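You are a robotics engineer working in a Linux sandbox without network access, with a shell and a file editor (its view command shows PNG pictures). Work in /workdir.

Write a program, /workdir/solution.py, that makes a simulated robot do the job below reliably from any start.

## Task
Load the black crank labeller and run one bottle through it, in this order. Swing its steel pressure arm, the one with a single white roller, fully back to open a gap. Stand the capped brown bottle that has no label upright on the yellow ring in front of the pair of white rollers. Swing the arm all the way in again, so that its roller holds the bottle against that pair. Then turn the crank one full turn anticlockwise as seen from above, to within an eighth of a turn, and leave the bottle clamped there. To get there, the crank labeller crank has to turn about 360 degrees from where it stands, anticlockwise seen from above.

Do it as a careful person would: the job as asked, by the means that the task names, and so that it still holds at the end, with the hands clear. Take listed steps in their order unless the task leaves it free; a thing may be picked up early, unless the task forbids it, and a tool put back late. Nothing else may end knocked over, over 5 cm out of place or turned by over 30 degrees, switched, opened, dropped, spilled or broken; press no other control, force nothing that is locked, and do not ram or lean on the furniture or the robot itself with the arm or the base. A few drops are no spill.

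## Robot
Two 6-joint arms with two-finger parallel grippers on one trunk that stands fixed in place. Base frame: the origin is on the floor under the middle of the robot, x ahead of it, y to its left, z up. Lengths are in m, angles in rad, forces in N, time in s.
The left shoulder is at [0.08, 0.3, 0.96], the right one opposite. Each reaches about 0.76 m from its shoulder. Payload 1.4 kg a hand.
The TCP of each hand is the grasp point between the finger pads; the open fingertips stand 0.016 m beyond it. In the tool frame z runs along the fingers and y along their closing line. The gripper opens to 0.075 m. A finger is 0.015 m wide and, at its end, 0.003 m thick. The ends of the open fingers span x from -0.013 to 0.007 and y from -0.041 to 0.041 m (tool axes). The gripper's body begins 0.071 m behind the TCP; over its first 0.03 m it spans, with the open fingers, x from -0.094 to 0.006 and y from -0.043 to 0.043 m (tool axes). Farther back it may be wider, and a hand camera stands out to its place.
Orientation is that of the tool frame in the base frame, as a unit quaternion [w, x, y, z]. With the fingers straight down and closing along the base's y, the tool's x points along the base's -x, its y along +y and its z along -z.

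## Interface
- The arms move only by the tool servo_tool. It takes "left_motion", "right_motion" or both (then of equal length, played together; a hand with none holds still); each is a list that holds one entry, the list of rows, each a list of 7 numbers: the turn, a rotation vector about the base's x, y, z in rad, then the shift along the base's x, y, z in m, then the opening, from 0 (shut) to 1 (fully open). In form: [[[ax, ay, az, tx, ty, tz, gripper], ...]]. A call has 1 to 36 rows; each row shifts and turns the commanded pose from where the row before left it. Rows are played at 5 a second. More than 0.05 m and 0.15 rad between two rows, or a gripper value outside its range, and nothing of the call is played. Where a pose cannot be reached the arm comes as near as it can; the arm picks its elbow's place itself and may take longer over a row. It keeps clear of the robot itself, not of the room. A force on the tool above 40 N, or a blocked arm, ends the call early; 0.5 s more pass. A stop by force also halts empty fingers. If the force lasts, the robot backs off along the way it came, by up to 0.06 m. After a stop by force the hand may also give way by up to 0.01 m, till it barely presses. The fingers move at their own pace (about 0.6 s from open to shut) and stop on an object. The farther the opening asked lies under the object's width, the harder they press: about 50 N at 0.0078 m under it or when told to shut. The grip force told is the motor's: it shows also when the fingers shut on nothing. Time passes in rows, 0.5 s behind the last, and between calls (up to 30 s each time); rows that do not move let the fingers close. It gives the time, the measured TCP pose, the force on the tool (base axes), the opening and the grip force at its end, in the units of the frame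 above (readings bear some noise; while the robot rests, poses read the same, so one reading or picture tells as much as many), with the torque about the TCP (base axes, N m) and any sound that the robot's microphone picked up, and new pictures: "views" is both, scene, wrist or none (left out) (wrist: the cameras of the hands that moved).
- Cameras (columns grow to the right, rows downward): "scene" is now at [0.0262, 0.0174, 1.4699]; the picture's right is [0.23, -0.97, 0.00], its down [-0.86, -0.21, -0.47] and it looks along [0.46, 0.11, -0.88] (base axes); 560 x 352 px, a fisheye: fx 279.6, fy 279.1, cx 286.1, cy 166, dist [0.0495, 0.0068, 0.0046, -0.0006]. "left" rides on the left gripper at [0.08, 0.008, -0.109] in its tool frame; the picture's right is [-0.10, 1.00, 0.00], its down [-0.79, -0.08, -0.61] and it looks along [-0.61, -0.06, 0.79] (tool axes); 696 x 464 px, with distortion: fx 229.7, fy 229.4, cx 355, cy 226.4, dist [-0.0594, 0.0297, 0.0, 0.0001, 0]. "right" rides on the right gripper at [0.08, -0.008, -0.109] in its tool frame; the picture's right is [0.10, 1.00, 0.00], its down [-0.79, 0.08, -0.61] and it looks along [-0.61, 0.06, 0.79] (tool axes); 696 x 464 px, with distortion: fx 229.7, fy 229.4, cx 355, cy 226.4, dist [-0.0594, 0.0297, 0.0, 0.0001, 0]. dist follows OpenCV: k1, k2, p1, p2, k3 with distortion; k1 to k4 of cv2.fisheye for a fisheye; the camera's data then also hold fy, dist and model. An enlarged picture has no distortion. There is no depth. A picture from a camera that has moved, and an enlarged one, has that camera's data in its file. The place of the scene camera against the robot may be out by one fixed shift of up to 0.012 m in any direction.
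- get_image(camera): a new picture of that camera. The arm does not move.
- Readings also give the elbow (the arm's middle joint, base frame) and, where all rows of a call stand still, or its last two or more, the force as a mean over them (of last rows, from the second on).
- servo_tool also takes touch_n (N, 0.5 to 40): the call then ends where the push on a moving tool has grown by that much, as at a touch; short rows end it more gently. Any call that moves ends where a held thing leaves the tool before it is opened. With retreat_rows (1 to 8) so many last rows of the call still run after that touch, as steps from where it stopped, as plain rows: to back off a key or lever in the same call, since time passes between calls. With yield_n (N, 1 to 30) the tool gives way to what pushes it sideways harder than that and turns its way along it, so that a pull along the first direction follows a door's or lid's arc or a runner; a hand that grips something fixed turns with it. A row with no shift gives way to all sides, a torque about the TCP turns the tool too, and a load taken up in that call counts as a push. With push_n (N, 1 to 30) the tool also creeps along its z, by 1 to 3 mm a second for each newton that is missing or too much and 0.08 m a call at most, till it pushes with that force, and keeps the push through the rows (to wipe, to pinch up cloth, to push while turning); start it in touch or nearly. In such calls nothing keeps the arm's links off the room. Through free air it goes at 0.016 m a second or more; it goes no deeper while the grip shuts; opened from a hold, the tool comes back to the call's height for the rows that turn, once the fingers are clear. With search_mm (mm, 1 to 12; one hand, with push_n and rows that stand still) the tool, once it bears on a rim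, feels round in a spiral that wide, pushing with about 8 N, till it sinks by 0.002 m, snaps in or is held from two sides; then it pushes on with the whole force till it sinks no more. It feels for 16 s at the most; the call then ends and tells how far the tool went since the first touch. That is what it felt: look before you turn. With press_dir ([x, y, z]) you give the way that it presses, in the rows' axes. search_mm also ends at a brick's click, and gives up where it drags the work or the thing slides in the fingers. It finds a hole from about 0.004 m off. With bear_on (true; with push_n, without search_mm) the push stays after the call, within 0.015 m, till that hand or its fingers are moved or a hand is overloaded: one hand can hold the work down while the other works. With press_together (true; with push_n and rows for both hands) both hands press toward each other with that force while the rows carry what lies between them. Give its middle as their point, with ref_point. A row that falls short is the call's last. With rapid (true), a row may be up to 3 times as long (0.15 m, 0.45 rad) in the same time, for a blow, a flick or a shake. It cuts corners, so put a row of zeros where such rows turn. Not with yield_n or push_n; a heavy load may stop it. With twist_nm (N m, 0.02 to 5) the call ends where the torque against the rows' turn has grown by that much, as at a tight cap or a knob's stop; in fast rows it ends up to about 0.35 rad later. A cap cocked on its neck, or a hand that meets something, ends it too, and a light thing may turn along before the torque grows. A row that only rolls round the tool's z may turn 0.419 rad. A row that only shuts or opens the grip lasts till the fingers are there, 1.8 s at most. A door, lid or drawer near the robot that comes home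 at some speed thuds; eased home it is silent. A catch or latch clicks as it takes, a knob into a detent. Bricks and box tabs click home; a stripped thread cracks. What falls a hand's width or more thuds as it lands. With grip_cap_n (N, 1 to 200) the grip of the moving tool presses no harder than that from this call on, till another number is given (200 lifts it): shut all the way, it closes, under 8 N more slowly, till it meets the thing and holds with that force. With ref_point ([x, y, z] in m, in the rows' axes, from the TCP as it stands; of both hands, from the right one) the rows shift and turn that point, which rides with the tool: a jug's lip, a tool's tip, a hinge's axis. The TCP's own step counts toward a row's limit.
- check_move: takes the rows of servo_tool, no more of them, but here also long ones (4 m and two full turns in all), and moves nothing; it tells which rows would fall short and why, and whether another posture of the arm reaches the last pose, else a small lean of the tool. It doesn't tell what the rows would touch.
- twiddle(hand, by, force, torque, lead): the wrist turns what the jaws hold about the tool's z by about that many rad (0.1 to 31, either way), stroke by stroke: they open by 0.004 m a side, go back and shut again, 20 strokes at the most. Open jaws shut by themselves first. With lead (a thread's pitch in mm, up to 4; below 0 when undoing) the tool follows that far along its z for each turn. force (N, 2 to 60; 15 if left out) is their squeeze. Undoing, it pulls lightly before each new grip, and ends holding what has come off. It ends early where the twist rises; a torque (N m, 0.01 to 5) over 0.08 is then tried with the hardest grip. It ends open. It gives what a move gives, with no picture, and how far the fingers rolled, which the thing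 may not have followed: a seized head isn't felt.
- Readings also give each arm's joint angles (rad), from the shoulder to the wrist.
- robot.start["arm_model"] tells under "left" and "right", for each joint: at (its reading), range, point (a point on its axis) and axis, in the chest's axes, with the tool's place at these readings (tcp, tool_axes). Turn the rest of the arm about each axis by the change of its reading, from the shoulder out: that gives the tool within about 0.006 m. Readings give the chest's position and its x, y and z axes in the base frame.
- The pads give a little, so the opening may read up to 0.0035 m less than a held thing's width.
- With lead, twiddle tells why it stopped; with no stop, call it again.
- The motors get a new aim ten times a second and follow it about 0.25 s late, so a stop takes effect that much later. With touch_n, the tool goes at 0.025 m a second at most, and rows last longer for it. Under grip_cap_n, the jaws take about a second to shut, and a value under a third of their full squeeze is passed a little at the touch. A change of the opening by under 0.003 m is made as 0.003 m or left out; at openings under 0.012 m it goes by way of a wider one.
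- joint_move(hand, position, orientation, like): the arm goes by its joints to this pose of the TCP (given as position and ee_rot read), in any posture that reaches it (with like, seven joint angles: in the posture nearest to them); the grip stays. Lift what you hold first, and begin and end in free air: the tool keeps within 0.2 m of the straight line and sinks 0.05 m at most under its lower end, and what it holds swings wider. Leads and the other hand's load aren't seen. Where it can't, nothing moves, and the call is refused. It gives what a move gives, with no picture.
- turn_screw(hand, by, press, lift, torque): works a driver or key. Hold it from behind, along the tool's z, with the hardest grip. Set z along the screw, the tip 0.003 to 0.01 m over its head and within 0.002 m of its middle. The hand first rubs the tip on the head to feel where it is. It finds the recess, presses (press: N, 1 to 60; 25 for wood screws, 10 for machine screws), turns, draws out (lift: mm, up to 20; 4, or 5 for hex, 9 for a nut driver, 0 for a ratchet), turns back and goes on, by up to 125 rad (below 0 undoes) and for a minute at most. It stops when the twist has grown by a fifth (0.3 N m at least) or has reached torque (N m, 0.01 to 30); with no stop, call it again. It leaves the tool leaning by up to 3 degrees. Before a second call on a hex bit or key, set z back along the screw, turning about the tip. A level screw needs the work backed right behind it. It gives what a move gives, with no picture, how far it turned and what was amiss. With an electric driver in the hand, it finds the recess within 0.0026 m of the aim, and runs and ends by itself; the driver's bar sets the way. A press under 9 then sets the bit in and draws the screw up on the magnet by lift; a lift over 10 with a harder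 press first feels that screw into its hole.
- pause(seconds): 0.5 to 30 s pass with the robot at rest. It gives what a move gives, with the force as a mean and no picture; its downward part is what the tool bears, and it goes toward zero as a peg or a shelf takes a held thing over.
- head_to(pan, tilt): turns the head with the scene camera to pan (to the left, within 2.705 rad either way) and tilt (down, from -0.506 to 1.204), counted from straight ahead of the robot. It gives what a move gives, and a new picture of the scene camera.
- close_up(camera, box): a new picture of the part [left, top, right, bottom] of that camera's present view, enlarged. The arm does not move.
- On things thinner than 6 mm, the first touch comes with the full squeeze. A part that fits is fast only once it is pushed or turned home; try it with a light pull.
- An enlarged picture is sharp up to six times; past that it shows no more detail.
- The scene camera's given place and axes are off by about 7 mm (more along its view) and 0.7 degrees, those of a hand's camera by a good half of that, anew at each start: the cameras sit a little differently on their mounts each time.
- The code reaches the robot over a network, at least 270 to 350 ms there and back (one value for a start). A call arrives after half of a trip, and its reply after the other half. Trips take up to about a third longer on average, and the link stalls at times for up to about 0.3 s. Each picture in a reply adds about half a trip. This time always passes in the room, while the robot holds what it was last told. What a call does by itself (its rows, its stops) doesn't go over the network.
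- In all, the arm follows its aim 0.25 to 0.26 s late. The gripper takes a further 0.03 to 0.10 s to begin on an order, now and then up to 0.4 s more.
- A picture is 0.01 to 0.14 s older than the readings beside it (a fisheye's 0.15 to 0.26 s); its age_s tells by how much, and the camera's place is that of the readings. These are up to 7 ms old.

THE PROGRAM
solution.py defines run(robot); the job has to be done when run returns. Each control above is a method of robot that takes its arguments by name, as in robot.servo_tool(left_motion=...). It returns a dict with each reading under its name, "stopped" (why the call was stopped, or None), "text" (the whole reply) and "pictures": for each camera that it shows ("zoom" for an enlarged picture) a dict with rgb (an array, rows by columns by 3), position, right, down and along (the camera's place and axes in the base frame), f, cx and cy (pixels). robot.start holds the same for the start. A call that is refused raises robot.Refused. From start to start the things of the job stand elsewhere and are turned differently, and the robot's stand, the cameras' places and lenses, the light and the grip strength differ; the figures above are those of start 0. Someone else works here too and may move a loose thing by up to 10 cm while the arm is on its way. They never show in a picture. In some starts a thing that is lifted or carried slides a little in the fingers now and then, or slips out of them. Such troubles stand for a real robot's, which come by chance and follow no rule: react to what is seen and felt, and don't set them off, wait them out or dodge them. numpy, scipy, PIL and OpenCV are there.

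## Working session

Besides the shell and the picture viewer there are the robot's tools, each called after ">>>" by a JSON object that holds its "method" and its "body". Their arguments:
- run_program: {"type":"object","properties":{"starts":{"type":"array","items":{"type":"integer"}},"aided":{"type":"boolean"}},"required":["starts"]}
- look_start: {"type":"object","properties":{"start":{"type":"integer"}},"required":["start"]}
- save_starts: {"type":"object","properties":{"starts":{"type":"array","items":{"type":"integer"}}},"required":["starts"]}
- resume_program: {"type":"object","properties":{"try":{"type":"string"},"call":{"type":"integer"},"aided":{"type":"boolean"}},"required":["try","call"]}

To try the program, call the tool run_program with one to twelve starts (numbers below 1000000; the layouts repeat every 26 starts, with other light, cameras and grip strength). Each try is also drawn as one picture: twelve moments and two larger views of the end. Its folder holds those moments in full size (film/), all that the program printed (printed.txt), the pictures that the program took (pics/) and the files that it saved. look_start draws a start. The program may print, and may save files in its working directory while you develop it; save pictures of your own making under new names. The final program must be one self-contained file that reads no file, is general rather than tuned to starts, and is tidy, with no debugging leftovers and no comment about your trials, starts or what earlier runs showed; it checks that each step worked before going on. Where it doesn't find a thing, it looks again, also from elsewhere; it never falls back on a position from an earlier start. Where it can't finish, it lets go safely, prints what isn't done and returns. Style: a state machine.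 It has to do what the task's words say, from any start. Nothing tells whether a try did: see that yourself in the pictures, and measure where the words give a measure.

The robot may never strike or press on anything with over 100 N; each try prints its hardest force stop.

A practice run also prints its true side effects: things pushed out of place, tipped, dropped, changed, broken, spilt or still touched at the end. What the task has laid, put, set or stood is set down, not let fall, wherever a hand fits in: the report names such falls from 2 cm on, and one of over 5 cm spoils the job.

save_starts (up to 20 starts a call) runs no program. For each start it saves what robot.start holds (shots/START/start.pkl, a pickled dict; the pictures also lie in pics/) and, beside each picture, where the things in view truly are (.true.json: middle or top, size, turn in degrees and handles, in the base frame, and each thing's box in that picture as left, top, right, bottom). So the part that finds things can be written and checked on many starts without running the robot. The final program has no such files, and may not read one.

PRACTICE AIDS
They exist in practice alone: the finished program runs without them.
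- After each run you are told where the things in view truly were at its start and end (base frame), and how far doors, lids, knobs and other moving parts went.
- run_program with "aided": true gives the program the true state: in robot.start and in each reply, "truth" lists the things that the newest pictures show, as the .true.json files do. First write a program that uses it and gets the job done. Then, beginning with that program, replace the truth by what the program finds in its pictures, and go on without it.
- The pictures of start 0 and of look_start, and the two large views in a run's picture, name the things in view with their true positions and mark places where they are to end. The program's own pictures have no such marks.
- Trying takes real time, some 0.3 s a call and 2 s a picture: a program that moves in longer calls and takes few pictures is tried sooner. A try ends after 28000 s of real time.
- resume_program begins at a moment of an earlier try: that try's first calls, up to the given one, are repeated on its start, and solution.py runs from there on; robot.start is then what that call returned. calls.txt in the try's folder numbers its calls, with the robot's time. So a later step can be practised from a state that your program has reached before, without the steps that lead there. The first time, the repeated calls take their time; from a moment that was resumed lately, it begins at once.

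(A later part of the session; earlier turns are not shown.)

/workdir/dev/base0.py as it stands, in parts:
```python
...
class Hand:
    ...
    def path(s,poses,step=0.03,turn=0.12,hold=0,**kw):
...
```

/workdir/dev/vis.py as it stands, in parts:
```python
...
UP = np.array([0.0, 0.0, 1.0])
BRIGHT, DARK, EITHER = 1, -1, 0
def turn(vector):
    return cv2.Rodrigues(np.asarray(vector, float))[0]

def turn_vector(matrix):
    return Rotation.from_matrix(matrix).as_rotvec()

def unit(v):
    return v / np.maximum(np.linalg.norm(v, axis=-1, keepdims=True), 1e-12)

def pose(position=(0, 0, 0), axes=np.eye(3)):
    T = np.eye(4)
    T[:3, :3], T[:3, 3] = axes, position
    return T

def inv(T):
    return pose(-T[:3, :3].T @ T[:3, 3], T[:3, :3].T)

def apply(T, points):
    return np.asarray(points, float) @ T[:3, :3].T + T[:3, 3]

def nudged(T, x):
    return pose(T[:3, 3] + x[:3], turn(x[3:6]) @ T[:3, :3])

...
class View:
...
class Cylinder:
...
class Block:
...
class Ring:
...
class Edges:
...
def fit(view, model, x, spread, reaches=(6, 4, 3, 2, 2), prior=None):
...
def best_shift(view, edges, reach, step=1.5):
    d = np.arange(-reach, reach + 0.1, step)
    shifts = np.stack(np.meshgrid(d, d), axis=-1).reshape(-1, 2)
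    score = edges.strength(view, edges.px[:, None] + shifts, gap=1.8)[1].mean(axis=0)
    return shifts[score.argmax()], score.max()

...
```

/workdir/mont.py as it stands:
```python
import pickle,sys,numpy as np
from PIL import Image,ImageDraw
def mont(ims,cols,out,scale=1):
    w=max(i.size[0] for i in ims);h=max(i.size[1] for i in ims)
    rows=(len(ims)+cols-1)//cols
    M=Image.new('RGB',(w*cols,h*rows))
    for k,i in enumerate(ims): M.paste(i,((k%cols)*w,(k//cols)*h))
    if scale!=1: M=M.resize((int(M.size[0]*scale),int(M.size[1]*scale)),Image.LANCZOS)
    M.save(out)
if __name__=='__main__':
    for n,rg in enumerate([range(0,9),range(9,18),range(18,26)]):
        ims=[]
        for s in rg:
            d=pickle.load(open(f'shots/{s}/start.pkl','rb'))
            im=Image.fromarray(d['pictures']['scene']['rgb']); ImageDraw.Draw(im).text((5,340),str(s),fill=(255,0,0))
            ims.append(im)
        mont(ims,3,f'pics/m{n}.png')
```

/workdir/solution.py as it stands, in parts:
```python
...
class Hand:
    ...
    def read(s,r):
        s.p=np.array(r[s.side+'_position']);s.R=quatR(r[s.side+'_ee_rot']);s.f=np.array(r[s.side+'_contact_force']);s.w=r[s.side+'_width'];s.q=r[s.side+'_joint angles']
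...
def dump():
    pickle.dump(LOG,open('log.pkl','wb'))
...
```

View /workdir/pics/z.png

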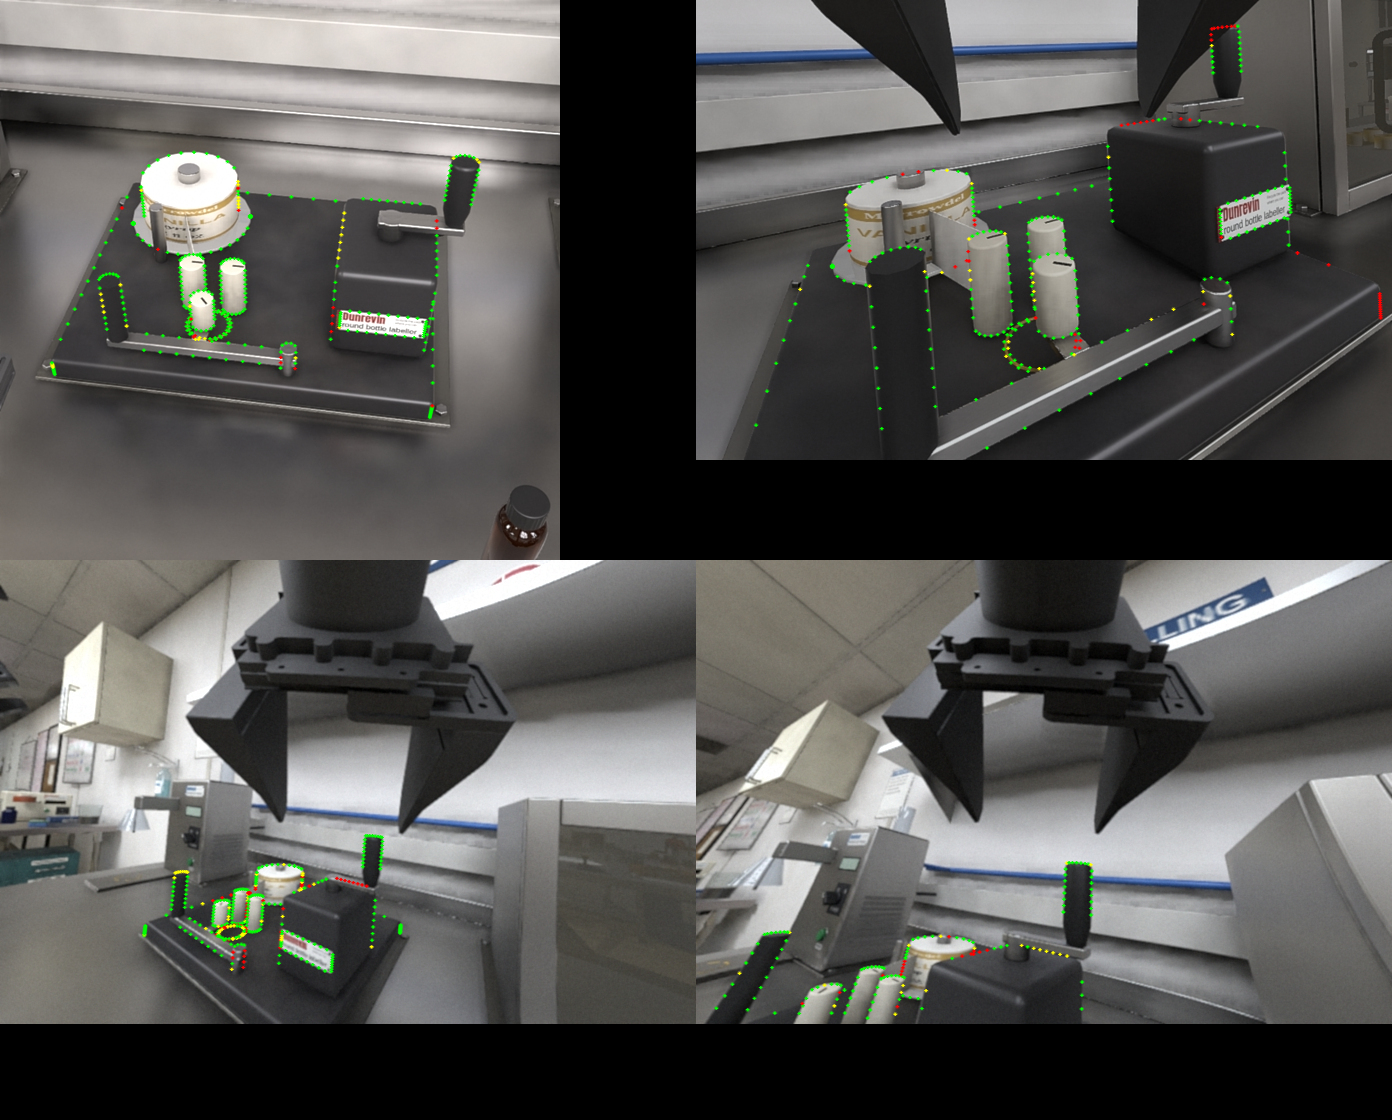

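```bash
cd /workdir/dev
cat > mot.py <<'E'

def tool_axes(yaw, pitch, roll=0.0):
    level = np.array([[-np.sin(pitch), 0, np.cos(pitch)], [0, 1, 0], [-np.cos(pitch), 0, -np.sin(pitch)]])
    return turn(yaw * UP) @ level @ turn(roll * UP)

def gap(a, b):
    return np.concatenate([b[:3, 3] - a[:3, 3], turn_vector(b[:3, :3] @ a[:3, :3].T)])

from scipy.optimize import least_squares
class Chain:
    def __init__(self, model, chest):
        self.used = [i for i, axis in enumerate(model["axis"]) if np.linalg.norm(axis) > 0.5]
        self.rest = np.array(model["at"])[self.used]
        self.low, self.high = np.array(model["range"], float)[self.used].T
        self.points = apply(chest, np.array(model["point"])[self.used])
        self.axes = unit(np.array(model["axis"])[self.used]) @ chest[:3, :3].T
        u, _, vt = np.linalg.svd(np.array(model["tool_axes"]).T)
        self.tool = chest @ pose(model["tcp"], u @ vt)
        self.low[2] = 0.3

    def forward(self, q):
        T = np.eye(4)
        for point, axis, angle in zip(self.points, self.axes, q - self.rest):
            R = turn(axis * angle)
            T = T @ pose(point - R @ point, R)
        return T @ self.tool

    def solve(self, target, guess=None):
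        guess = np.clip(self.rest if guess is None else guess, self.low + 1e-3, self.high - 1e-3)
        found = least_squares(lambda q: gap(self.forward(q), target) * [1, 1, 1, 0.2, 0.2, 0.2], guess,
                              bounds=(self.low, self.high), max_nfev=40)
        return found.x, float(np.linalg.norm(found.fun))

LOG = []
def keep(tag, r, **extra):
    LOG.append((tag, dict(r, **extra)))
def tr(r, name):
    for t in r.get('truth', []):
        if t['name'] == name: return t
    return {}

class Hand:
    def __init__(self, robot, side):
        self.robot, self.side = robot, side
        start = robot.start
        self.chain = Chain(start["arm_model"][side], pose(start["chest position"], np.array(start["chest axes"]).T))
        self.note(start)
        self.aim, self.grip = self.read.copy(), 1.0
        self.error = np.zeros(6)
        self.mount = inv(self.read) @ View(start["pictures"][side]).pose

    def note(self, reply):
        w, x, y, z = reply[self.side + "_ee_rot"]
        self.read = pose(reply[self.side + "_position"], Rotation.from_quat([x, y, z, w]).as_matrix())
        self.joints = np.array(reply[self.side + "_joint angles"])[self.chain.used]
        self.force = np.array(reply[self.side + "_contact_force"])
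        self.width = reply[self.side + "_width"]
        self.reply = reply

    @property
    def now(self):
        return nudged(self.read, self.error)

    def play(self, aims, step=0.03, spin=0.1, rest=0, **options):
        rows = []
        for aim in aims:
            d = gap(self.aim, aim)
            n = int(max(np.linalg.norm(d[:3]) / step, np.linalg.norm(d[3:]) / spin)) + 1
            rows += [[float(v) for v in (*(d[3:] / n), *(d[:3] / n), self.grip)]] * n
            self.aim = aim
        rows += [[0.0] * 6 + [self.grip]] * rest
        for i in range(0, len(rows), 36):
            r = self.robot.servo_tool(**{self.side + "_motion": [rows[i:i + 36]]}, **options)
            self.note(r)
            if r['stopped']: break
        e = gap(self.aim, self.read)
        print(self.side[0], 't', r['time_s'], 'at', self.now[:3, 3].round(4), 'lag', (e[:3] * 1000).round(1), np.degrees(e[3:]).round(1), 'F', self.force, 'w', self.width, r[self.side + '_finger_force'], r['stopped'] or '')
        for l in r['text'].split('\n'):
            if (': [' not in l or 'reach' in l) and not l.startswith(('time_s', 'left_', 'right_')): print('   >>', l[:300])
        return r

    def line(self, targets, **kw):
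        return self.play([nudged(t, -self.error) for t in targets], **kw)

    def travel(self, target, **kw):
        q0, _ = self.chain.solve(self.aim, self.joints)
        q1, short = self.chain.solve(nudged(target, -self.error), q0)
        if short > 1e-3: print('IK short', short)
        n = int(np.abs(q1 - q0).max() / 0.07) + 1
        return self.play([self.chain.forward(q0 + (q1 - q0) * (i + 1) / n) for i in range(n)], step=0.045, spin=0.14, **kw)

    def settle(self, target, tol=0.0015, tries=3):
        for _ in range(tries):
            d = gap(self.now, target)
            if np.linalg.norm(d[:3]) < tol: break
            self.play([nudged(self.aim, d * [1, 1, 1, 0, 0, 0] * 0.8)])

    def jaws(self, grip, **kw):
        self.grip = grip
        return self.play([], rest=2, **kw)
E
cat > model.py <<'E'

def labeller(swing=0.0, crank=-np.pi / 2):
    at = lambda x, y: pose([x, y, 0])
    arm, lever, fixed = pose([-.05, -.085, 0], turn(swing * UP)), pose([.04, -.165, 0], turn(crank * UP)), pose()
    return [Cylinder(at(.028, .02), .012, .002, .055, BRIGHT), Cylinder(at(.028, -.02), .012, .002, .055, BRIGHT),
            Cylinder(arm @ at(.028, .085), .011, .0245, .0555, BRIGHT, count=6),
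            Cylinder(at(.155, .05), .0523, .015, .0627, BRIGHT, 't', 10),
            Cylinder(at(.155, .05), .0653, .0107, .0127, BRIGHT, 'b', 14), Ring(pose([0, 0, .0005]), .0208, .0024),
            Cylinder(arm @ at(0, .16), .009, .025, .0916, DARK, 't'), Cylinder(lever @ at(.055, 0), .0116, .14, .1855, DARK, 't'),
            Block(fixed, [-.0195, -.2095, -.01], [.1005, -.1205, .1003], .009, DARK),
            Block(fixed, [-.0202, -.2053, .0331], [-.0197, -.1283, .0573], 0, BRIGHT, floor=True),
            Block(fixed, [-.0695, -.2195, -.03], [.2297, .1395, 0], .005, DARK, count=12),
            Cylinder(arm, .007, 0, .0318, BRIGHT, 't', 4), Block(arm, [-.007, .01, .014], [.007, .15, .0233], .001, BRIGHT, floor=True)]

def locate(v, cam0, pts, reach=36):
    best = None
    for roll in np.radians([-4, 0, 4]):
        for fwd in (-.012, 0, .012):
            c = cam0 @ pose([0, 0, fwd], turn([0, 0, roll])); e = Edges(v, pts, c)
            s, sc = best_shift(v, e, reach)
            if best is None or sc > best[0]: best = (sc, c @ pose([0, 0, 0], turn([s[1] / v.focal[0], -s[0] / v.focal[0], 0])))
    c = best[1]
    x, q = fit(v, lambda x: (pts, nudged(c, x)), np.zeros(6), [.015] * 3 + [.06] * 3, (8, 6, 6, 4, 4, 3, 2, 2))
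    return nudged(c, x), q
E
cat > exp_common.py <<'E'
import pickle
np.set_printoptions(precision=4, suppress=True, linewidth=200)
D = np.radians
def register(robot, H, M, swing=0., crank=-np.pi/2, tag='reg', reach=30, use=True):
    r = robot.get_image(camera=H.side); H.note(r); v = View(r['pictures'][H.side])
    cam, q = locate(v, inv(M) @ H.now @ H.mount, labeller(swing, crank), reach)
    e = gap(H.read, M @ cam @ inv(H.mount))
    print('  register', tag, round(q, 2), (e[:3] * 1000).round(1), np.degrees(e[3:]).round(1))
    if use and q > 0.35: H.error = e
    keep(tag, r, cam=cam)
def snap(robot, tag, cam='scene', box=None):
    r = robot.close_up(camera=cam, box=box) if box else robot.get_image(camera=cam)
    keep(tag, r)
    print('  snap', tag, 'arm', tr(r, 'crank labeller pressure arm').get('now'), 'crank', tr(r, 'crank labeller crank').get('now'), 'bottle', tr(r, 'unlabelled full bottle').get('centre'), tr(r, 'unlabelled full bottle').get('tilt'))
    return r
def handle_pose(M, swing, back=0., up=0.):
    A = M @ pose([-.05, -.085, 0], turn(swing * UP))
    T = A @ pose([0, .16, .072 + up], tool_axes(D(-30), D(55)))
    return T @ pose([0, 0, -back])
E
cat > e2.py <<'E'
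def run(robot):
    try: go(robot)
    finally: pickle.dump(LOG, open('log.pkl', 'wb'))
def go(robot):
    L = Hand(robot, 'left'); R = Hand(robot, 'right')
    r = robot.head_to(pan=0.1, tilt=0.8); keep('head', r)
    M = pose(tr(r, 'labeller cradle')['top'])
    L.travel(M @ pose([-.15, .09, .19], tool_axes(D(-20), D(55))), rest=1)
    register(robot, L, M)
    L.line([handle_pose(M, 0, .05)], rest=1); register(robot, L, M)
    L.line([handle_pose(M, 0)], step=.02); L.settle(handle_pose(M, 0)); register(robot, L, M)
    L.jaws(0.0); register(robot, L, M, tag='gripped', use=False)
    for a in (10, 20, 30, 40, 50, 54):
        L.line([handle_pose(M, D(x)) for x in np.linspace(a - (10 if a < 54 else 4), a, 5)[1:]], rest=2); snap(robot, 'swing', 'left')
    L.line([handle_pose(M, D(50))], rest=2); snap(robot, 'swing', 'left')
    L.jaws(1.0); snap(robot, 'open', 'left')
    L.line([handle_pose(M, D(50), .03), handle_pose(M, D(50), .03, .06)]); register(robot, L, M, D(50), tag='after')
    r = snap(robot, 'opened', box=[180, 80, 440, 300])
    b = np.array(tr(r, 'unlabelled full bottle')['centre']); b[2] = M[2, 3] - .03
    yaw = np.arctan2(b[1] - .3, b[0] - .06)
    cap = lambda p, yaw, back=0, up=0: pose(p + [0, 0, .087 + up], tool_axes(yaw, D(42))) @ pose([0, 0, -back])
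    L.travel(cap(b, yaw, .05, .07), rest=1); register(robot, L, M, D(50), tag='pre')
    L.line([cap(b, yaw, .045)], rest=1); L.settle(cap(b, yaw, .045)); register(robot, L, M, D(50), tag='pre2')
    r = snap(robot, 'pre2z', 'left', [250, 60, 460, 270])
    b[:2] = tr(r, 'unlabelled full bottle')['centre'][:2]
    L.line([cap(b, yaw)], step=.015); L.settle(cap(b, yaw)); register(robot, L, M, D(50), tag='at', use=False)
    snap(robot, 'atz', 'left', [250, 60, 460, 270])
    L.jaws(0.0, grip_cap_n=40); L.jaws(0.0); snap(robot, 'held', 'left')
    L.line([cap(b, yaw, 0, .03)], step=.01); snap(robot, 'lifted', 'left')
    o = M[:3, 3]
    L.line([cap(b, yaw, 0, .08), cap(o + [-.05, -.085, 0], D(-35), 0, .05), cap(o + [-.008, 0, 0], D(-28), 0, .05)], rest=1); register(robot, L, M, D(50), tag='over')
    snap(robot, 'overs', box=[200, 100, 340, 220])
    T = cap(o + [-.002, 0, 0], D(-28), 0, .012)
    L.line([T], step=.01); L.settle(T); register(robot, L, M, D(50), tag='low')
    L.line([cap(o + [-.002, 0, 0], D(-28), 0, -.012)], step=.004, touch_n=5); register(robot, L, M, D(50), tag='touch', use=False)
    L.play([], rest=3)
    L.aim = L.read.copy()
    L.jaws(0.6); snap(robot, 'released', 'left'); L.jaws(1.0)
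    L.line([cap(o, D(-28), .05)], step=.015, rest=1); register(robot, L, M, D(50), tag='left it')
    snap(robot, 'stood', box=[200, 100, 340, 220])
    L.line([cap(o, D(-28), .05, .05), handle_pose(M, D(50), .03, .06), handle_pose(M, D(50), .03), handle_pose(M, D(50))]); L.settle(handle_pose(M, D(50)))
    register(robot, L, M, D(50), tag='h2')
    L.jaws(0.0, grip_cap_n=200)
    last = 50
    for a in (30, 15, 10, 7, 4, 1, -2):
        L.line([handle_pose(M, D(x)) for x in np.linspace(last, a, 6)[1:]], rest=2); snap(robot, 'close', 'left'); last = a
    L.line([handle_pose(M, D(5))], rest=2); snap(robot, 'relax', 'left')
    L.jaws(1.0); snap(robot, 'open', 'left')
    L.line([handle_pose(M, D(6), .05), M @ pose([-.2, .12, .19], tool_axes(D(-20), D(55)))]); register(robot, L, M, D(6), tag='after')
    snap(robot, 'clamped', box=[200, 100, 340, 220])
E
cat vis.py mot.py model.py exp_common.py e2.py > ../solution.py
```

```text
(no output)
```

>>> {"method": "run_program", "body": {"starts": [0], "aided": true}}

```text
start 0: the program crashed; ended at 5 s after 3 calls; force stops 0; side effects: none; picture: runs/007_start0/film.png
truly, at the start (base frame, m): crank labeller pressure arm middle [0.571, 0.183, 0.965], turned to 50.0 degrees (shut 0.0, open 50.0); unlabelled full bottle middle [0.414, -0.119, 0.945], turned 46.0 degrees; labeller cradle top [0.62, 0.16, 0.93], turned -90.0 degrees; crank labeller crank middle [0.66, -0.043, 1.067], turned to 0.0 degrees (shut 0.0, open 360.0); open amber bottle middle [0.4, 0.43, 0.945], turned 0.0 degrees; bottle cap middle [0.4, -0.7, 0.986], turned 0.0 degrees; ginger syrup bottle middle [0.4, -0.7, 0.945], turned 0.0 degrees; crank labeller pressure roller middle [0.598, 0.16, 0.97], turned to -0.0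 degrees (shut 0.0, open 360.0); unshrunk neck band middle [0.49, -0.64, 0.912], turned 0.0 degrees; bottle cap middle [0.4, -0.78, 0.986], turned 0.0 degrees; mint syrup bottle middle [0.4, -0.78, 0.945], turned 0.0 degrees; crank labeller left drive roller middle [0.648, 0.18, 0.958], turned to 0.0 degrees (shut 0.0, open 360.0); unshrunk neck band middle [0.539, -0.647, 0.912], turned 0.0 degrees; unshrunk neck band middle [0.498, -0.704, 0.912], turned 0.0 degrees; crank labeller right drive roller middle [0.648, 0.14, 0.958], turned to 0.0 degrees (shut 0.0, open 360.0); bottle cap middle [0.414, -0.119, 0.986], turned 46.0 degrees
truly, at the end (base frame, m): crank labeller pressure arm middle [0.571, 0.183, 0.965], turned to 50.0 degrees (shut 0.0, open 50.0); unlabelled full bottle middle [0.414, -0.119, 0.945], turned 46.0 degrees; labeller cradle top [0.62, 0.16, 0.93], turned -90.0 degrees; crank labeller crank middle [0.66, -0.043, 1.067], turned to 0.0 degrees (shut 0.0, open 360.0); crank labeller pressure roller middle [0.598, 0.16, 0.97], turned to -0.0 degrees (shut 0.0, open 360.0); crank labeller left drive roller middle [0.648, 0.18, 0.958], turned to 0.0 degrees (shut 0.0, open 360.0); open amber bottle middle [0.4, 0.43, 0.945], turned 0.0 degrees; crank labeller right drive roller middle [0.648, 0.14, 0.958], turned to 0.0 degrees (shut 0.0, open 360.0); bottle cap middle [0.4, -0.7, 0.986], turned 0.0 degrees; ginger syrup bottle middle [0.4, -0.7, 0.945], turned 0.0 degrees; unshrunk neck band middle [0.49, -0.64, 0.912], turned 0.0 degrees; crank labeller label reel middle [0.775, 0.21, 0.966], turned to 0.0 degrees (shut 0.0, open 360.0); bottle cap middle [0.4, -0.78, 0.986], turned 0.0 degrees; mint syrup bottle middle [0.4, -0.78, 0.945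], turned 0.0 degrees; unshrunk neck band middle [0.539, -0.647, 0.912], turned 0.0 degrees; unshrunk neck band middle [0.498, -0.704, 0.912], turned 0.0 degrees
truly, parts that move: crank labeller pressure arm turns from 0 (shut) to 50 (open) degrees: 50 at the start, 50 to 50 on the way, 50 at the end; crank labeller crank turns from 0 (shut) to 360 (open) degrees: 0 at the start, 0 to 0 on the way, 0 at the end; crank labeller pressure roller turns from 0 (shut) to 360 (open) degrees: -0 at the start, -0 to -0 on the way, -0 at the end; crank labeller left drive roller turns from 0 (shut) to 360 (open) degrees: 0 at the start, 0 to 0 on the way, 0 at the end; crank labeller right drive roller turns from 0 (shut) to 360 (open) degrees: 0 at the start, 0 to 0 on the way, 0 at the end; crank labeller label reel turns from 0 (shut) to 360 (open) degrees: 0 at the start, 0 to 0 on the way, 0 at the end
l t 4.4 at [0.4671 0.2527 1.1201] lag [-2.9  2.7  0.1] [0.3 0.4 0.6] F [-0.7 -0.1 -0.1] w 0.075 0.1 
Traceback (most recent call last):
  File "solution.py", line 375, in run
    try: go(robot)
         ~~^^^^^^^
  File "solution.py", line 382, in go
    register(robot, L, M)
    ~~~~~~~~^^^^^^^^^^^^^
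  File "solution.py", line 359, in register
    r = robot.get_image(camera=H.side); H.note(r); v = View(r['pictures'][H.side])
                                        ~~~~~~^^^
  File "solution.py", line 283, in note
    w, x, y, z = reply[self.side + "_ee_rot"]
                 ~~~~~^^^^^^^^^^^^^^^^^^^^^^^
KeyError: 'left_ee_rot'
```

```bash
cd /workdir/dev; sed -i "s/H.note(r); v = View(r\['pictures'\]\[H.side\])/v = View(r['pictures'][H.side]); H.read = v.pose @ inv(H.mount)/" exp_common.py; grep -n "get_image" exp_common.py; cat vis.py mot.py model.py exp_common.py e2.py > ../solution.py
```

```text
5:    r = robot.get_image(camera=H.side); v = View(r['pictures'][H.side]); H.read = v.pose @ inv(H.mount)
12:    r = robot.close_up(camera=cam, box=box) if box else robot.get_image(camera=cam)
```

>>> {"method": "run_program", "body": {"starts": [0], "aided": true}}

```text
start 0: the program ran to its end; ended at 120 s after 91 calls; force stops 0; side effects: none; picture: runs/008_start0/film.png
truly, at the start (base frame, m): crank labeller pressure arm middle [0.571, 0.183, 0.965], turned to 50.0 degrees (shut 0.0, open 50.0); unlabelled full bottle middle [0.414, -0.119, 0.945], turned 46.0 degrees; labeller cradle top [0.62, 0.16, 0.93], turned -90.0 degrees; crank labeller crank middle [0.66, -0.043, 1.067], turned to 0.0 degrees (shut 0.0, open 360.0); open amber bottle middle [0.4, 0.43, 0.945], turned 0.0 degrees; bottle cap middle [0.4, -0.7, 0.986], turned 0.0 degrees; ginger syrup bottle middle [0.4, -0.7, 0.945], turned 0.0 degrees; crank labeller pressure roller middle [0.598, 0.16, 0.97], turned to -0.0 degrees (shut 0.0, open 360.0); unshrunk neck band middle [0.49, -0.64, 0.912], turned 0.0 degrees; bottle cap middle [0.4, -0.78, 0.986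], turned 0.0 degrees; mint syrup bottle middle [0.4, -0.78, 0.945], turned 0.0 degrees; crank labeller left drive roller middle [0.648, 0.18, 0.958], turned to 0.0 degrees (shut 0.0, open 360.0); unshrunk neck band middle [0.539, -0.647, 0.912], turned 0.0 degrees; unshrunk neck band middle [0.498, -0.704, 0.912], turned 0.0 degrees; crank labeller right drive roller middle [0.648, 0.14, 0.958], turned to 0.0 degrees (shut 0.0, open 360.0); bottle cap middle [0.414, -0.119, 0.986], turned 46.0 degrees
truly, at the end (base frame, m): crank labeller pressure arm middle [0.566, 0.183, 0.965], turned to 47.4 degrees (shut 0.0, open 50.0); unlabelled full bottle middle [0.624, 0.16, 0.975], turned 71.0 degrees; labeller cradle top [0.62, 0.16, 0.93], turned -90.0 degrees; crank labeller crank middle [0.66, -0.043, 1.067], turned to 0.0 degrees (shut 0.0, open 360.0); open amber bottle middle [0.4, 0.43, 0.945], turned 0.0 degrees; bottle cap middle [0.624, 0.16, 1.016], turned 71.0 degrees; crank labeller pressure roller middle [0.594, 0.161, 0.97], turned to 14.7 degrees (shut 0.0, open 360.0); crank labeller left drive roller middle [0.648, 0.18, 0.958], turned to -1.9 degrees (shut 0.0, open 360.0); bottle cap middle [0.4, -0.7, 0.986], turned 0.0 degrees; ginger syrup bottle middle [0.4, -0.7, 0.945], turned 0.0 degrees; crank labeller right drive roller middle [0.648, 0.14, 0.958], turned to -4.5 degrees (shut 0.0, open 360.0); unshrunk neck band middle [0.49, -0.64, 0.912], turned 0.0 degrees; bottle cap middle [0.4, -0.78, 0.986], turned 0.0 degrees; mint syrup bottle middle [0.4, -0.78, 0.945], turned 0.0 degrees; unshrunk neck band middle [0.539, -0.647, 0.912], turned 0.0 degrees; unshrunk neck band middle [0.498, -0.704, 0.912], turned 0.0 degrees
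truly, parts that move: crank labeller pressure arm turns from 0 (shut) to 50 (open) degrees: 50 at the start, -0 to 50 on the way, 47.4 at the end; crank labeller crank turns from 0 (shut) to 360 (open) degrees: 0 at the start, 0 to 0 on the way, 0 at the end; crank labeller pressure roller turns from 0 (shut) to 360 (open) degrees: -0 at the start, -0.7 to 16.3 on the way, 14.7 at the end; crank labeller left drive roller turns from 0 (shut) to 360 (open) degrees: 0 at the start, -2.6 to 0 on the way, -1.9 at the end; crank labeller right drive roller turns from 0 (shut) to 360 (open) degrees: 0 at the start, -4.9 to 0 on the way, -4.5 at the end; crank labeller label reel turns from 0 (shut) to 360 (open) degrees: 0 at the start, 0 to 0 on the way, 0 at the end; air rinser power switch turns from 0 (shut) to 90 (open) degrees: 0 at the start, 0 to 0 on the way, 0 at the end; air rinser rinse button slides from 0 (shut) to 4 (open) mm: -0 at the start, -0 to -0 on the way, -0 at the end
0.2 -1.   0.3] F [ 4.9 -0.7  2.7] w 0.075 0.1 
  register left it 0.37 [-4.6  2.9  3.9] [-1.  -1.4  2.2]
  snap stood arm 0.0 crank 0.0 bottle [0.608, 0.162, 0.975] 0
l t 86.4 at [0.4518 0.1766 1.0172] lag [ 4.4 -1.3 15.2] [ 0.7 -2.2  0. ] F [-1.2 -1.1  1.5] w 0.075 0.1 
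l t 87.4 at [0.4489 0.1779 0.9978] lag [ 4.9 -1.   8. ] [ 1.1 -1.2  0.1] F [ 3.5 -2.4  2.4] w 0.075 0.1 
l t 88.5 at [0.4486 0.1777 0.9979] lag [ 5.8 -1.2  4.7] [ 1.2 -1.1 -0. ] F [ 1.3 -1.3  0. ] w 0.075 0.1 
l t 89.5 at [0.4463 0.1785 0.998 ] lag [ 4.4 -0.5  1.5] [ 1.5 -0.7 -0. ] F [ 0.6  0.  -2.7] w 0.075 0.0 
  register h2 0.39 [-6.3 -1.5  4.6] [-0.9 -2.6  2. ]
l t 92.2 at [0.442  0.179  0.9993] lag [1.8 4.4 2.1] [ 2.5 -0.3  0.4] F [-1.9  1.3  1.1] w 0.0195 49.7 
l t 94.4 at [0.4658 0.2003 0.9995] lag [-24.2 -13.2  -2.5] [-1.   4.4 -2.5] F [-8.8 -1.8  0.1] w 0.0195 49.8 
  snap close arm 9.9 crank 0.0 bottle [0.608, 0.162, 0.975] 0
l t 97.2 at [0.5082 0.2237 0.9995] lag [-20.4  -5.8  -2.5] [ 0.6  3.5 -2.6] F [-8.2  0.6  0. ] w 0.0195 49.3 
  snap close arm 27.6 crank 0.0 bottle [0.608, 0.162, 0.975] 0
l t 99.9 at [0.5246 0.2288 0.9998] lag [-17.6  -3.7  -2.2] [ 0.7  3.1 -2.4] F [-9.7  0.6 -1.7] w 0.0195 50.2 
  snap close arm 33.8 crank 0.0 bottle [0.608, 0.162, 0.975] 0
l t 102.6 at [0.5347 0.2312 0.9999] lag [-15.8  -2.6  -2.1] [ 0.7  3.  -1.9] F [-7.8  0.9 -0.4] w 0.0195 50.6 
  snap close arm 37.6 crank 0.0 bottle [0.609, 0.161, 0.975] 0
l t 105.4 at [0.5605 0.2338 1.0002] lag [ 1.7 -0.8 -1.8] [ 0.6 -0.6 -1.5] F [-5.5  0.1 -1.9] w 0.0195 49.9 
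  snap close arm 47.3 crank 0.0 bottle [0.624, 0.16, 0.975] 0
l t 108.1 at [0.5615 0.2342 1.0004] lag [-5.7 -0.7 -1.6] [0.7 1.4 0.9] F [-8.6 -1.3 -2.5] w 0.0195 50.0 
  snap close arm 47.4 crank 0.0 bottle [0.624, 0.16, 0.975] 0
l t 110.8 at [0.5621 0.2339 1.0004] lag [-13.5  -1.   -1.6] [0.7 3.1 1.9] F [-9.  -1.4  0. ] w 0.0195 50.1 
  snap close arm 47.4 crank 0.0 bottle [0.624, 0.16, 0.975] 0
l t 113.0 at [0.5604 0.2325 1.    ] lag [ 4.4 -1.9 -2. ] [-0.4 -0.3 -2.5] F [7.8 0.7 1.4] w 0.0195 50.1 
  snap relax arm 47.3 crank 0.0 bottle [0.624, 0.16, 0.975] 0
l t 115.5 at [0.5606 0.2335 0.9998] lag [ 4.6 -0.9 -2.2] [-0.6 -0.3 -2.6] F [6.2 0.1 1.9] w 0.075 0.0 
  snap open arm 47.4 crank 0.0 bottle [0.624, 0.16, 0.975] 0
l t 118.3 at [0.4265 0.2781 1.1253] lag [ 6.5 -1.9  5.3] [-0.3 -1.6 -0.2] F [-0.2  0.  -1.4] w 0.075 0.0 
  register after 0.45 [-8.9  1.9 -1.4] [-0.7 -2.9  2.9]
  snap clamped arm 47.4 crank 0.0 bottle [0.624, 0.16, 0.975] 0
```

```bash
cd /workdir; sed -n 1,75p runs/008_start0/printed.txt | cut -c1-220 | head -78; cat > dev/show.py <<'E'
import pickle,sys
sys.path.insert(0,'/workdir')
from mont import mont
from PIL import Image,ImageDraw
run,cols,scale=sys.argv[1],int(sys.argv[2]),float(sys.argv[3]);tags=sys.argv[4:]
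import glob
L=pickle.load(open(glob.glob(f'/workdir/runs/{run}*/log.pkl')[0],'rb'));ims=[]
for i,(t,r) in enumerate(L):
    if t in tags or str(i) in tags:
        for c,p in r['pictures'].items():
            im=Image.fromarray(p['rgb'])
            if im.size[0]==696: im=im.rotate(180)
            ImageDraw.Draw(im).text((4,4),f'{i} {t}',fill=(255,0,0));ims.append(im)
mont(ims,cols,'/workdir/pics/z.png',scale)
E
python3 dev/show.py 008 3 0.8 gripped pre2 pre2z atz held over low touch stood
```

```text
l t 4.4 at [0.4671 0.2518 1.1197] lag [-2.9  1.8 -0.3] [0.1 0.3 0.5] F [-3.7  0.  -3. ] w 0.075 0.1 
  register reg 0.54 [-4.5  6.   5.1] [-0.5 -1.8  2.5]
l t 7.5 at [0.5428 0.2467 1.0439] lag [-2.3 -2.6  0.9] [0.2 0.1 0.1] F [-5.6  0.2 -2.6] w 0.075 0.0 
  register reg 0.46 [-3.3  4.2  4.1] [-0.2 -1.6  2.2]
l t 10.3 at [0.5706 0.2372 1.007 ] lag [0.6 2.2 5. ] [ 0.  -0.3  0.1] F [9.1 0.5 4.4] w 0.075 0.0 
l t 11.3 at [0.5705 0.2354 0.9975] lag [ 0.9  2.2 -0.4] [-0.   0.1  0.1] F [6.2 0.3 3.1] w 0.075 0.1 
l t 12.4 at [0.5698 0.2345 0.9975] lag [ 0.6  1.6 -4. ] [-0.1  0.3  0.1] F [-1.   0.6 -1.3] w 0.075 0.1 
l t 13.4 at [0.5703 0.2347 1.0048] lag [ 0.9  1.4 -0.3] [-0.2 -0.2  0.1] F [-4.7  1.1 -2.3] w 0.075 0.1 
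  register reg 0.34 [-2.8  5.9  3.6] [-0.4 -1.6  2.5]
l t 16.3 at [0.5713 0.2366 1.0045] lag [ 1.9  3.3 -0.6] [ 0.3 -0.3  0.3] F [-5.5  0.1  0.6] w 0.0195 50.1 
  register gripped 0.37 [-2.7  6.5  3.7] [-0.3 -1.6  2.5]
l t 19.5 at [0.5663 0.2372 1.004 ] lag [24.1  4.6  2. ] [ 0.7 -4.7 -1.5] F [11.4  1.6  1. ] w 0.0195 50.0 
  snap swing arm 48.5 crank 0.0 bottle [0.414, -0.119, 0.945] 0
l t 22.0 at [0.537  0.2344 1.0034] lag [21.7  9.1  1.4] [ 1.6 -4.1  1.4] F [7.7 0.9 0.3] w 0.0195 49.9 
  snap swing arm 38.0 crank 0.0 bottle [0.414, -0.119, 0.945] 0
l t 24.6 at [0.5053 0.2251 1.0035] lag [15.3 11.5  1.5] [ 1.5 -2.7  2.5] F [5.3 1.3 0.6] w 0.0195 50.2 
  snap swing arm 26.1 crank 0.0 bottle [0.414, -0.119, 0.945] 0
l t 27.1 at [0.4783 0.211  1.0035] lag [11.1 13.4  1.5] [ 1.9 -2.   3. ] F [5.8 1.7 2. ] w 0.0195 49.8 
  snap swing arm 15.1 crank 0.0 bottle [0.414, -0.119, 0.945] 0
l t 29.6 at [0.4484 0.1853 1.0038] lag [0.9 7.5 1.8] [1.  0.  0.1] F [0.3 3.1 0.5] w 0.0195 50.0 
   >> heard: click
  snap swing arm -0.0 crank 0.0 bottle [0.414, -0.119, 0.945] 0
l t 32.2 at [0.4471 0.1842 1.0039] lag [ 6.5 15.2  1.9] [ 2.6 -1.  -0.2] F [ 0.7  7.3 -1. ] w 0.0195 49.7 
  snap swing arm -0.0 crank 0.0 bottle [0.414, -0.119, 0.945] 0
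l t 34.1 at [0.4488 0.1861 1.0038] lag [1.3 8.3 1.8] [ 2.2 -0.5  2.5] F [ 0.2 -1.4  1.3] w 0.0195 50.4 
  snap swing arm 0.5 crank 0.0 bottle [0.414, -0.119, 0.945] 0
l t 36.3 at [0.4483 0.1794 1.0024] lag [0.8 1.6 0.4] [ 0.5 -0.1  0.5] F [ 2.4 -1.4  1.1] w 0.075 0.0 
  snap open arm 0.0 crank 0.0 bottle [0.414, -0.119, 0.945] 0
l t 38.6 at [0.4302 0.1714 1.0857] lag [-1.1 -0.6 -0.8] [-0.3 -0.1 -0.1] F [-7.2  3.5 -5.5] w 0.075 0.0 
  register after 0.56 [-6.6 -0.2  4.8] [-0.9 -2.7  2.3]
  snap opened arm 0.0 crank 0.0 bottle [0.414, -0.119, 0.945] 0
l t 43.4 at [ 0.3891 -0.0861  1.0925] lag [-0.9  4.5  2. ] [0.1 0.3 0.8] F [-3.2  4.2 -2.4] w 0.075 0.1 
  register pre 0.61 [-3.  -0.1  2.1] [-1.1 -1.1  2.6]
l t 45.8 at [ 0.3946 -0.0939  1.0135] lag [ 2.1 -0.5 -3.6] [0.2 0.7 0.5] F [ 4.4 -4.2  2.2] w 0.075 0.1 
l t 46.8 at [ 0.3933 -0.0946  1.0142] lag [ 2.6 -1.6 -5.8] [0.3 0.7 0.3] F [ 2.3 -2.4  0.3] w 0.075 0.0 
l t 47.9 at [ 0.3929 -0.0942  1.0164] lag [ 2.8 -2.1 -6. ] [0.2 0.7 0.4] F [-1.4  1.7 -2.7] w 0.075 0.1 
  register pre2 0.75 [-3.3  0.1  0.9] [-1.1 -1.1  2.7]
  snap pre2z arm 0.0 crank 0.0 bottle [0.414, -0.119, 0.945] 0
l t 50.9 at [ 0.4118 -0.1173  0.9891] lag [-2.2  1.7  2.1] [0.1 0.5 0.3] F [-6.9  8.7 -2.4] w 0.075 0.0 
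l t 51.9 at [ 0.4136 -0.1193  0.9875] lag [-2.1  1.   2.2] [0.  0.4 0.3] F [-4.5  3.8 -3.1] w 0.075 0.0 
  register at 0.75 [-2.5  0.5 -0.4] [-1.3 -1.6  2.5]
  snap atz arm 0.0 crank 0.0 bottle [0.414, -0.119, 0.945] 0
l t 55.6 at [ 0.4158 -0.1197  0.9887] lag [0.1 0.6 3.4] [-0.1  0.2  0.2] F [-1.1  1.6  0.3] w 0.027 37.2 
l t 56.8 at [ 0.4158 -0.1197  0.9887] lag [0.1 0.6 3.4] [-0.1  0.2  0.2] F [-0.4  2.2  0.1] w 0.027 37.0 
  snap held arm 0.0 crank 0.0 bottle [0.412, -0.121, 0.946] 2
l t 59.0 at [ 0.4118 -0.1148  1.0089] lag [-2.2  4.2 -8.1] [1.1 1.2 0.2] F [-7.4  8.2 -6.5] w 0.027 37.2 
  snap lifted arm 0.0 crank 0.0 bottle [0.407, -0.115, 0.967] 2
l t 63.5 at [0.6064 0.1616 1.064 ] lag [-5.6  1.6 -3. ] [0.5 1.3 0.3] F [-7.1  1.7 -3. ] w 0.027 37.1 
  register over 0.47 [-5.1  3.2  3.6] [-0.8 -1.3  2.2]
  snap overs arm 0.0 crank 0.0 bottle [0.602, 0.162, 1.023] 2
l t 67.0 at [0.6171 0.1605 1.0206] lag [-0.9  0.5 -8.4] [ 0.7  1.4 -0.1] F [ 7.8 -0.9  2.5] w 0.027 37.0 
l t 68.1 at [0.6144 0.1605 1.0277] lag [-4.3  0.8 -8.1] [ 0.7  1.8 -0.3] F [-7.8  0.7 -4.2] w 0.027 37.3 
l t 69.1 at [0.617  0.1607 1.0334] lag [-4.5  1.4 -3.4] [ 0.6  1.3 -0. ] F [ 4.8 -2.   2. ] w 0.027 36.6 
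l t 70.2 at [0.6172 0.1603 1.0293] lag [-5.1  1.5 -4. ] [0.7 1.5 0. ] F [ 3.3 -1.2  1.8] w 0.027 37.1 
  register low 0.39 [-4.2  4.2  3.6] [-0.8 -1.3  2.3]
l t 72.6 at [0.6137 0.1618 1.0212] lag [-4.3  1.8 16.2] [ 1.1  3.2 -0.1] F [-4.1 -0.1 -3.6] w 0.027 37.2 stopped in row 2 (left hand): the force on the tool changed by as much as was asked; the commanded pose now lies on
   >> stopped in row 2 (left hand): the force on the tool changed by as much as was asked; the commanded pose now lies on the row's line, as far along as the tool got
  register touch 0.37 [-4.4  4.7  3.6] [-0.8 -1.3  2.4]
l t 75.2 at [0.6138 0.1618 1.0212] lag [-4.2  1.8 16.2] [ 1.1  3.2 -0.1] F [-3.9  0.9 -3.7] w 0.027 37.0 
l t 77.1 at [0.6132 0.1622 1.0209] lag [-0.6  0.4 -0.3] [0.1 0.1 0.2] F [-1.6 -0.4 -1.1] w 0.045 0.0 
  snap released arm 0.0 crank 0.0 bottle [0.608, 0.162, 0.975] 0
l t 79.0 at [0.6133 0.1622 1.0217] lag [-0.5  0.4  0.5] [0.1 0.1 0.1] F [-4.7  0.5 -1.8] w 0.075 0.0 
l t 80.7 at [0.5926 0.1752 1.0532] lag [ 5.4 -2.2  2.8] [-0.2 -1.   0.3] F [ 4.9 -0.7  2.7] w 0.075 0.1 
  register left it 0.37 [-4.6  2.9  3.9] [-1.  -1.4  2.2]
  snap stood arm 0.0 crank 0.0 bottle [0.608, 0.162, 0.975] 0
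l t 86.4 at [0.4518 0.1766 1.0172] lag [ 4.4 -1.3 15.2] [ 0.7 -2.2  0. ] F [-1.2 -1.1  1.5] w 0.075 0.1 
l t 87.4 at [0.4489 0.1779 0.9978] lag [ 4.9 -1.   8. ] [ 1.1 -1.2  0.1] F [ 3.5 -2.4  2.4] w 0.075 0.1 
l t 88.5 at [0.4486 0.1777 0.9979] lag [ 5.8 -1.2  4.7] [ 1.2 -1.1 -0. ] F [ 1.3 -1.3  0. ] w 0.075 0.1 
l t 89.5 at [0.4463 0.1785 0.998 ] lag [ 4.4 -0.5  1.5] [ 1.5 -0.7 -0. ] F [ 0.6  0.  -2.7] w 0.075 0.0 
  register h2 0.39 [-6.3 -1.5  4.6] [-0.9 -2.6  2. ]
l t 92.2 at [0.442  0.179  0.9993] lag [1.8 4.4 2.1] [ 2.5 -0.3  0.4] F [-1.9  1.3  1.1] w 0.0195 49.7 
l t 94.4 at [0.4658 0.2003 0.9995] lag [-24.2 -13.2  -2.5] [-1.   4.4 -2.5] F [-8.8 -1.8  0.1] w 0.0195 49.8 
  snap close arm 9.9 crank 0.0 bottle [0.608, 0.162, 0.975] 0
l t 97.2 at [0.5082 0.2237 0.9995] lag [-20.4  -5.8  -2.5] [ 0.6  3.5 -2.6] F [-8.2  0.6  0. ] w 0.0195 49.3 
  snap close arm 27.6 crank 0.0 bottle [0.608, 0.162, 0.975] 0
```

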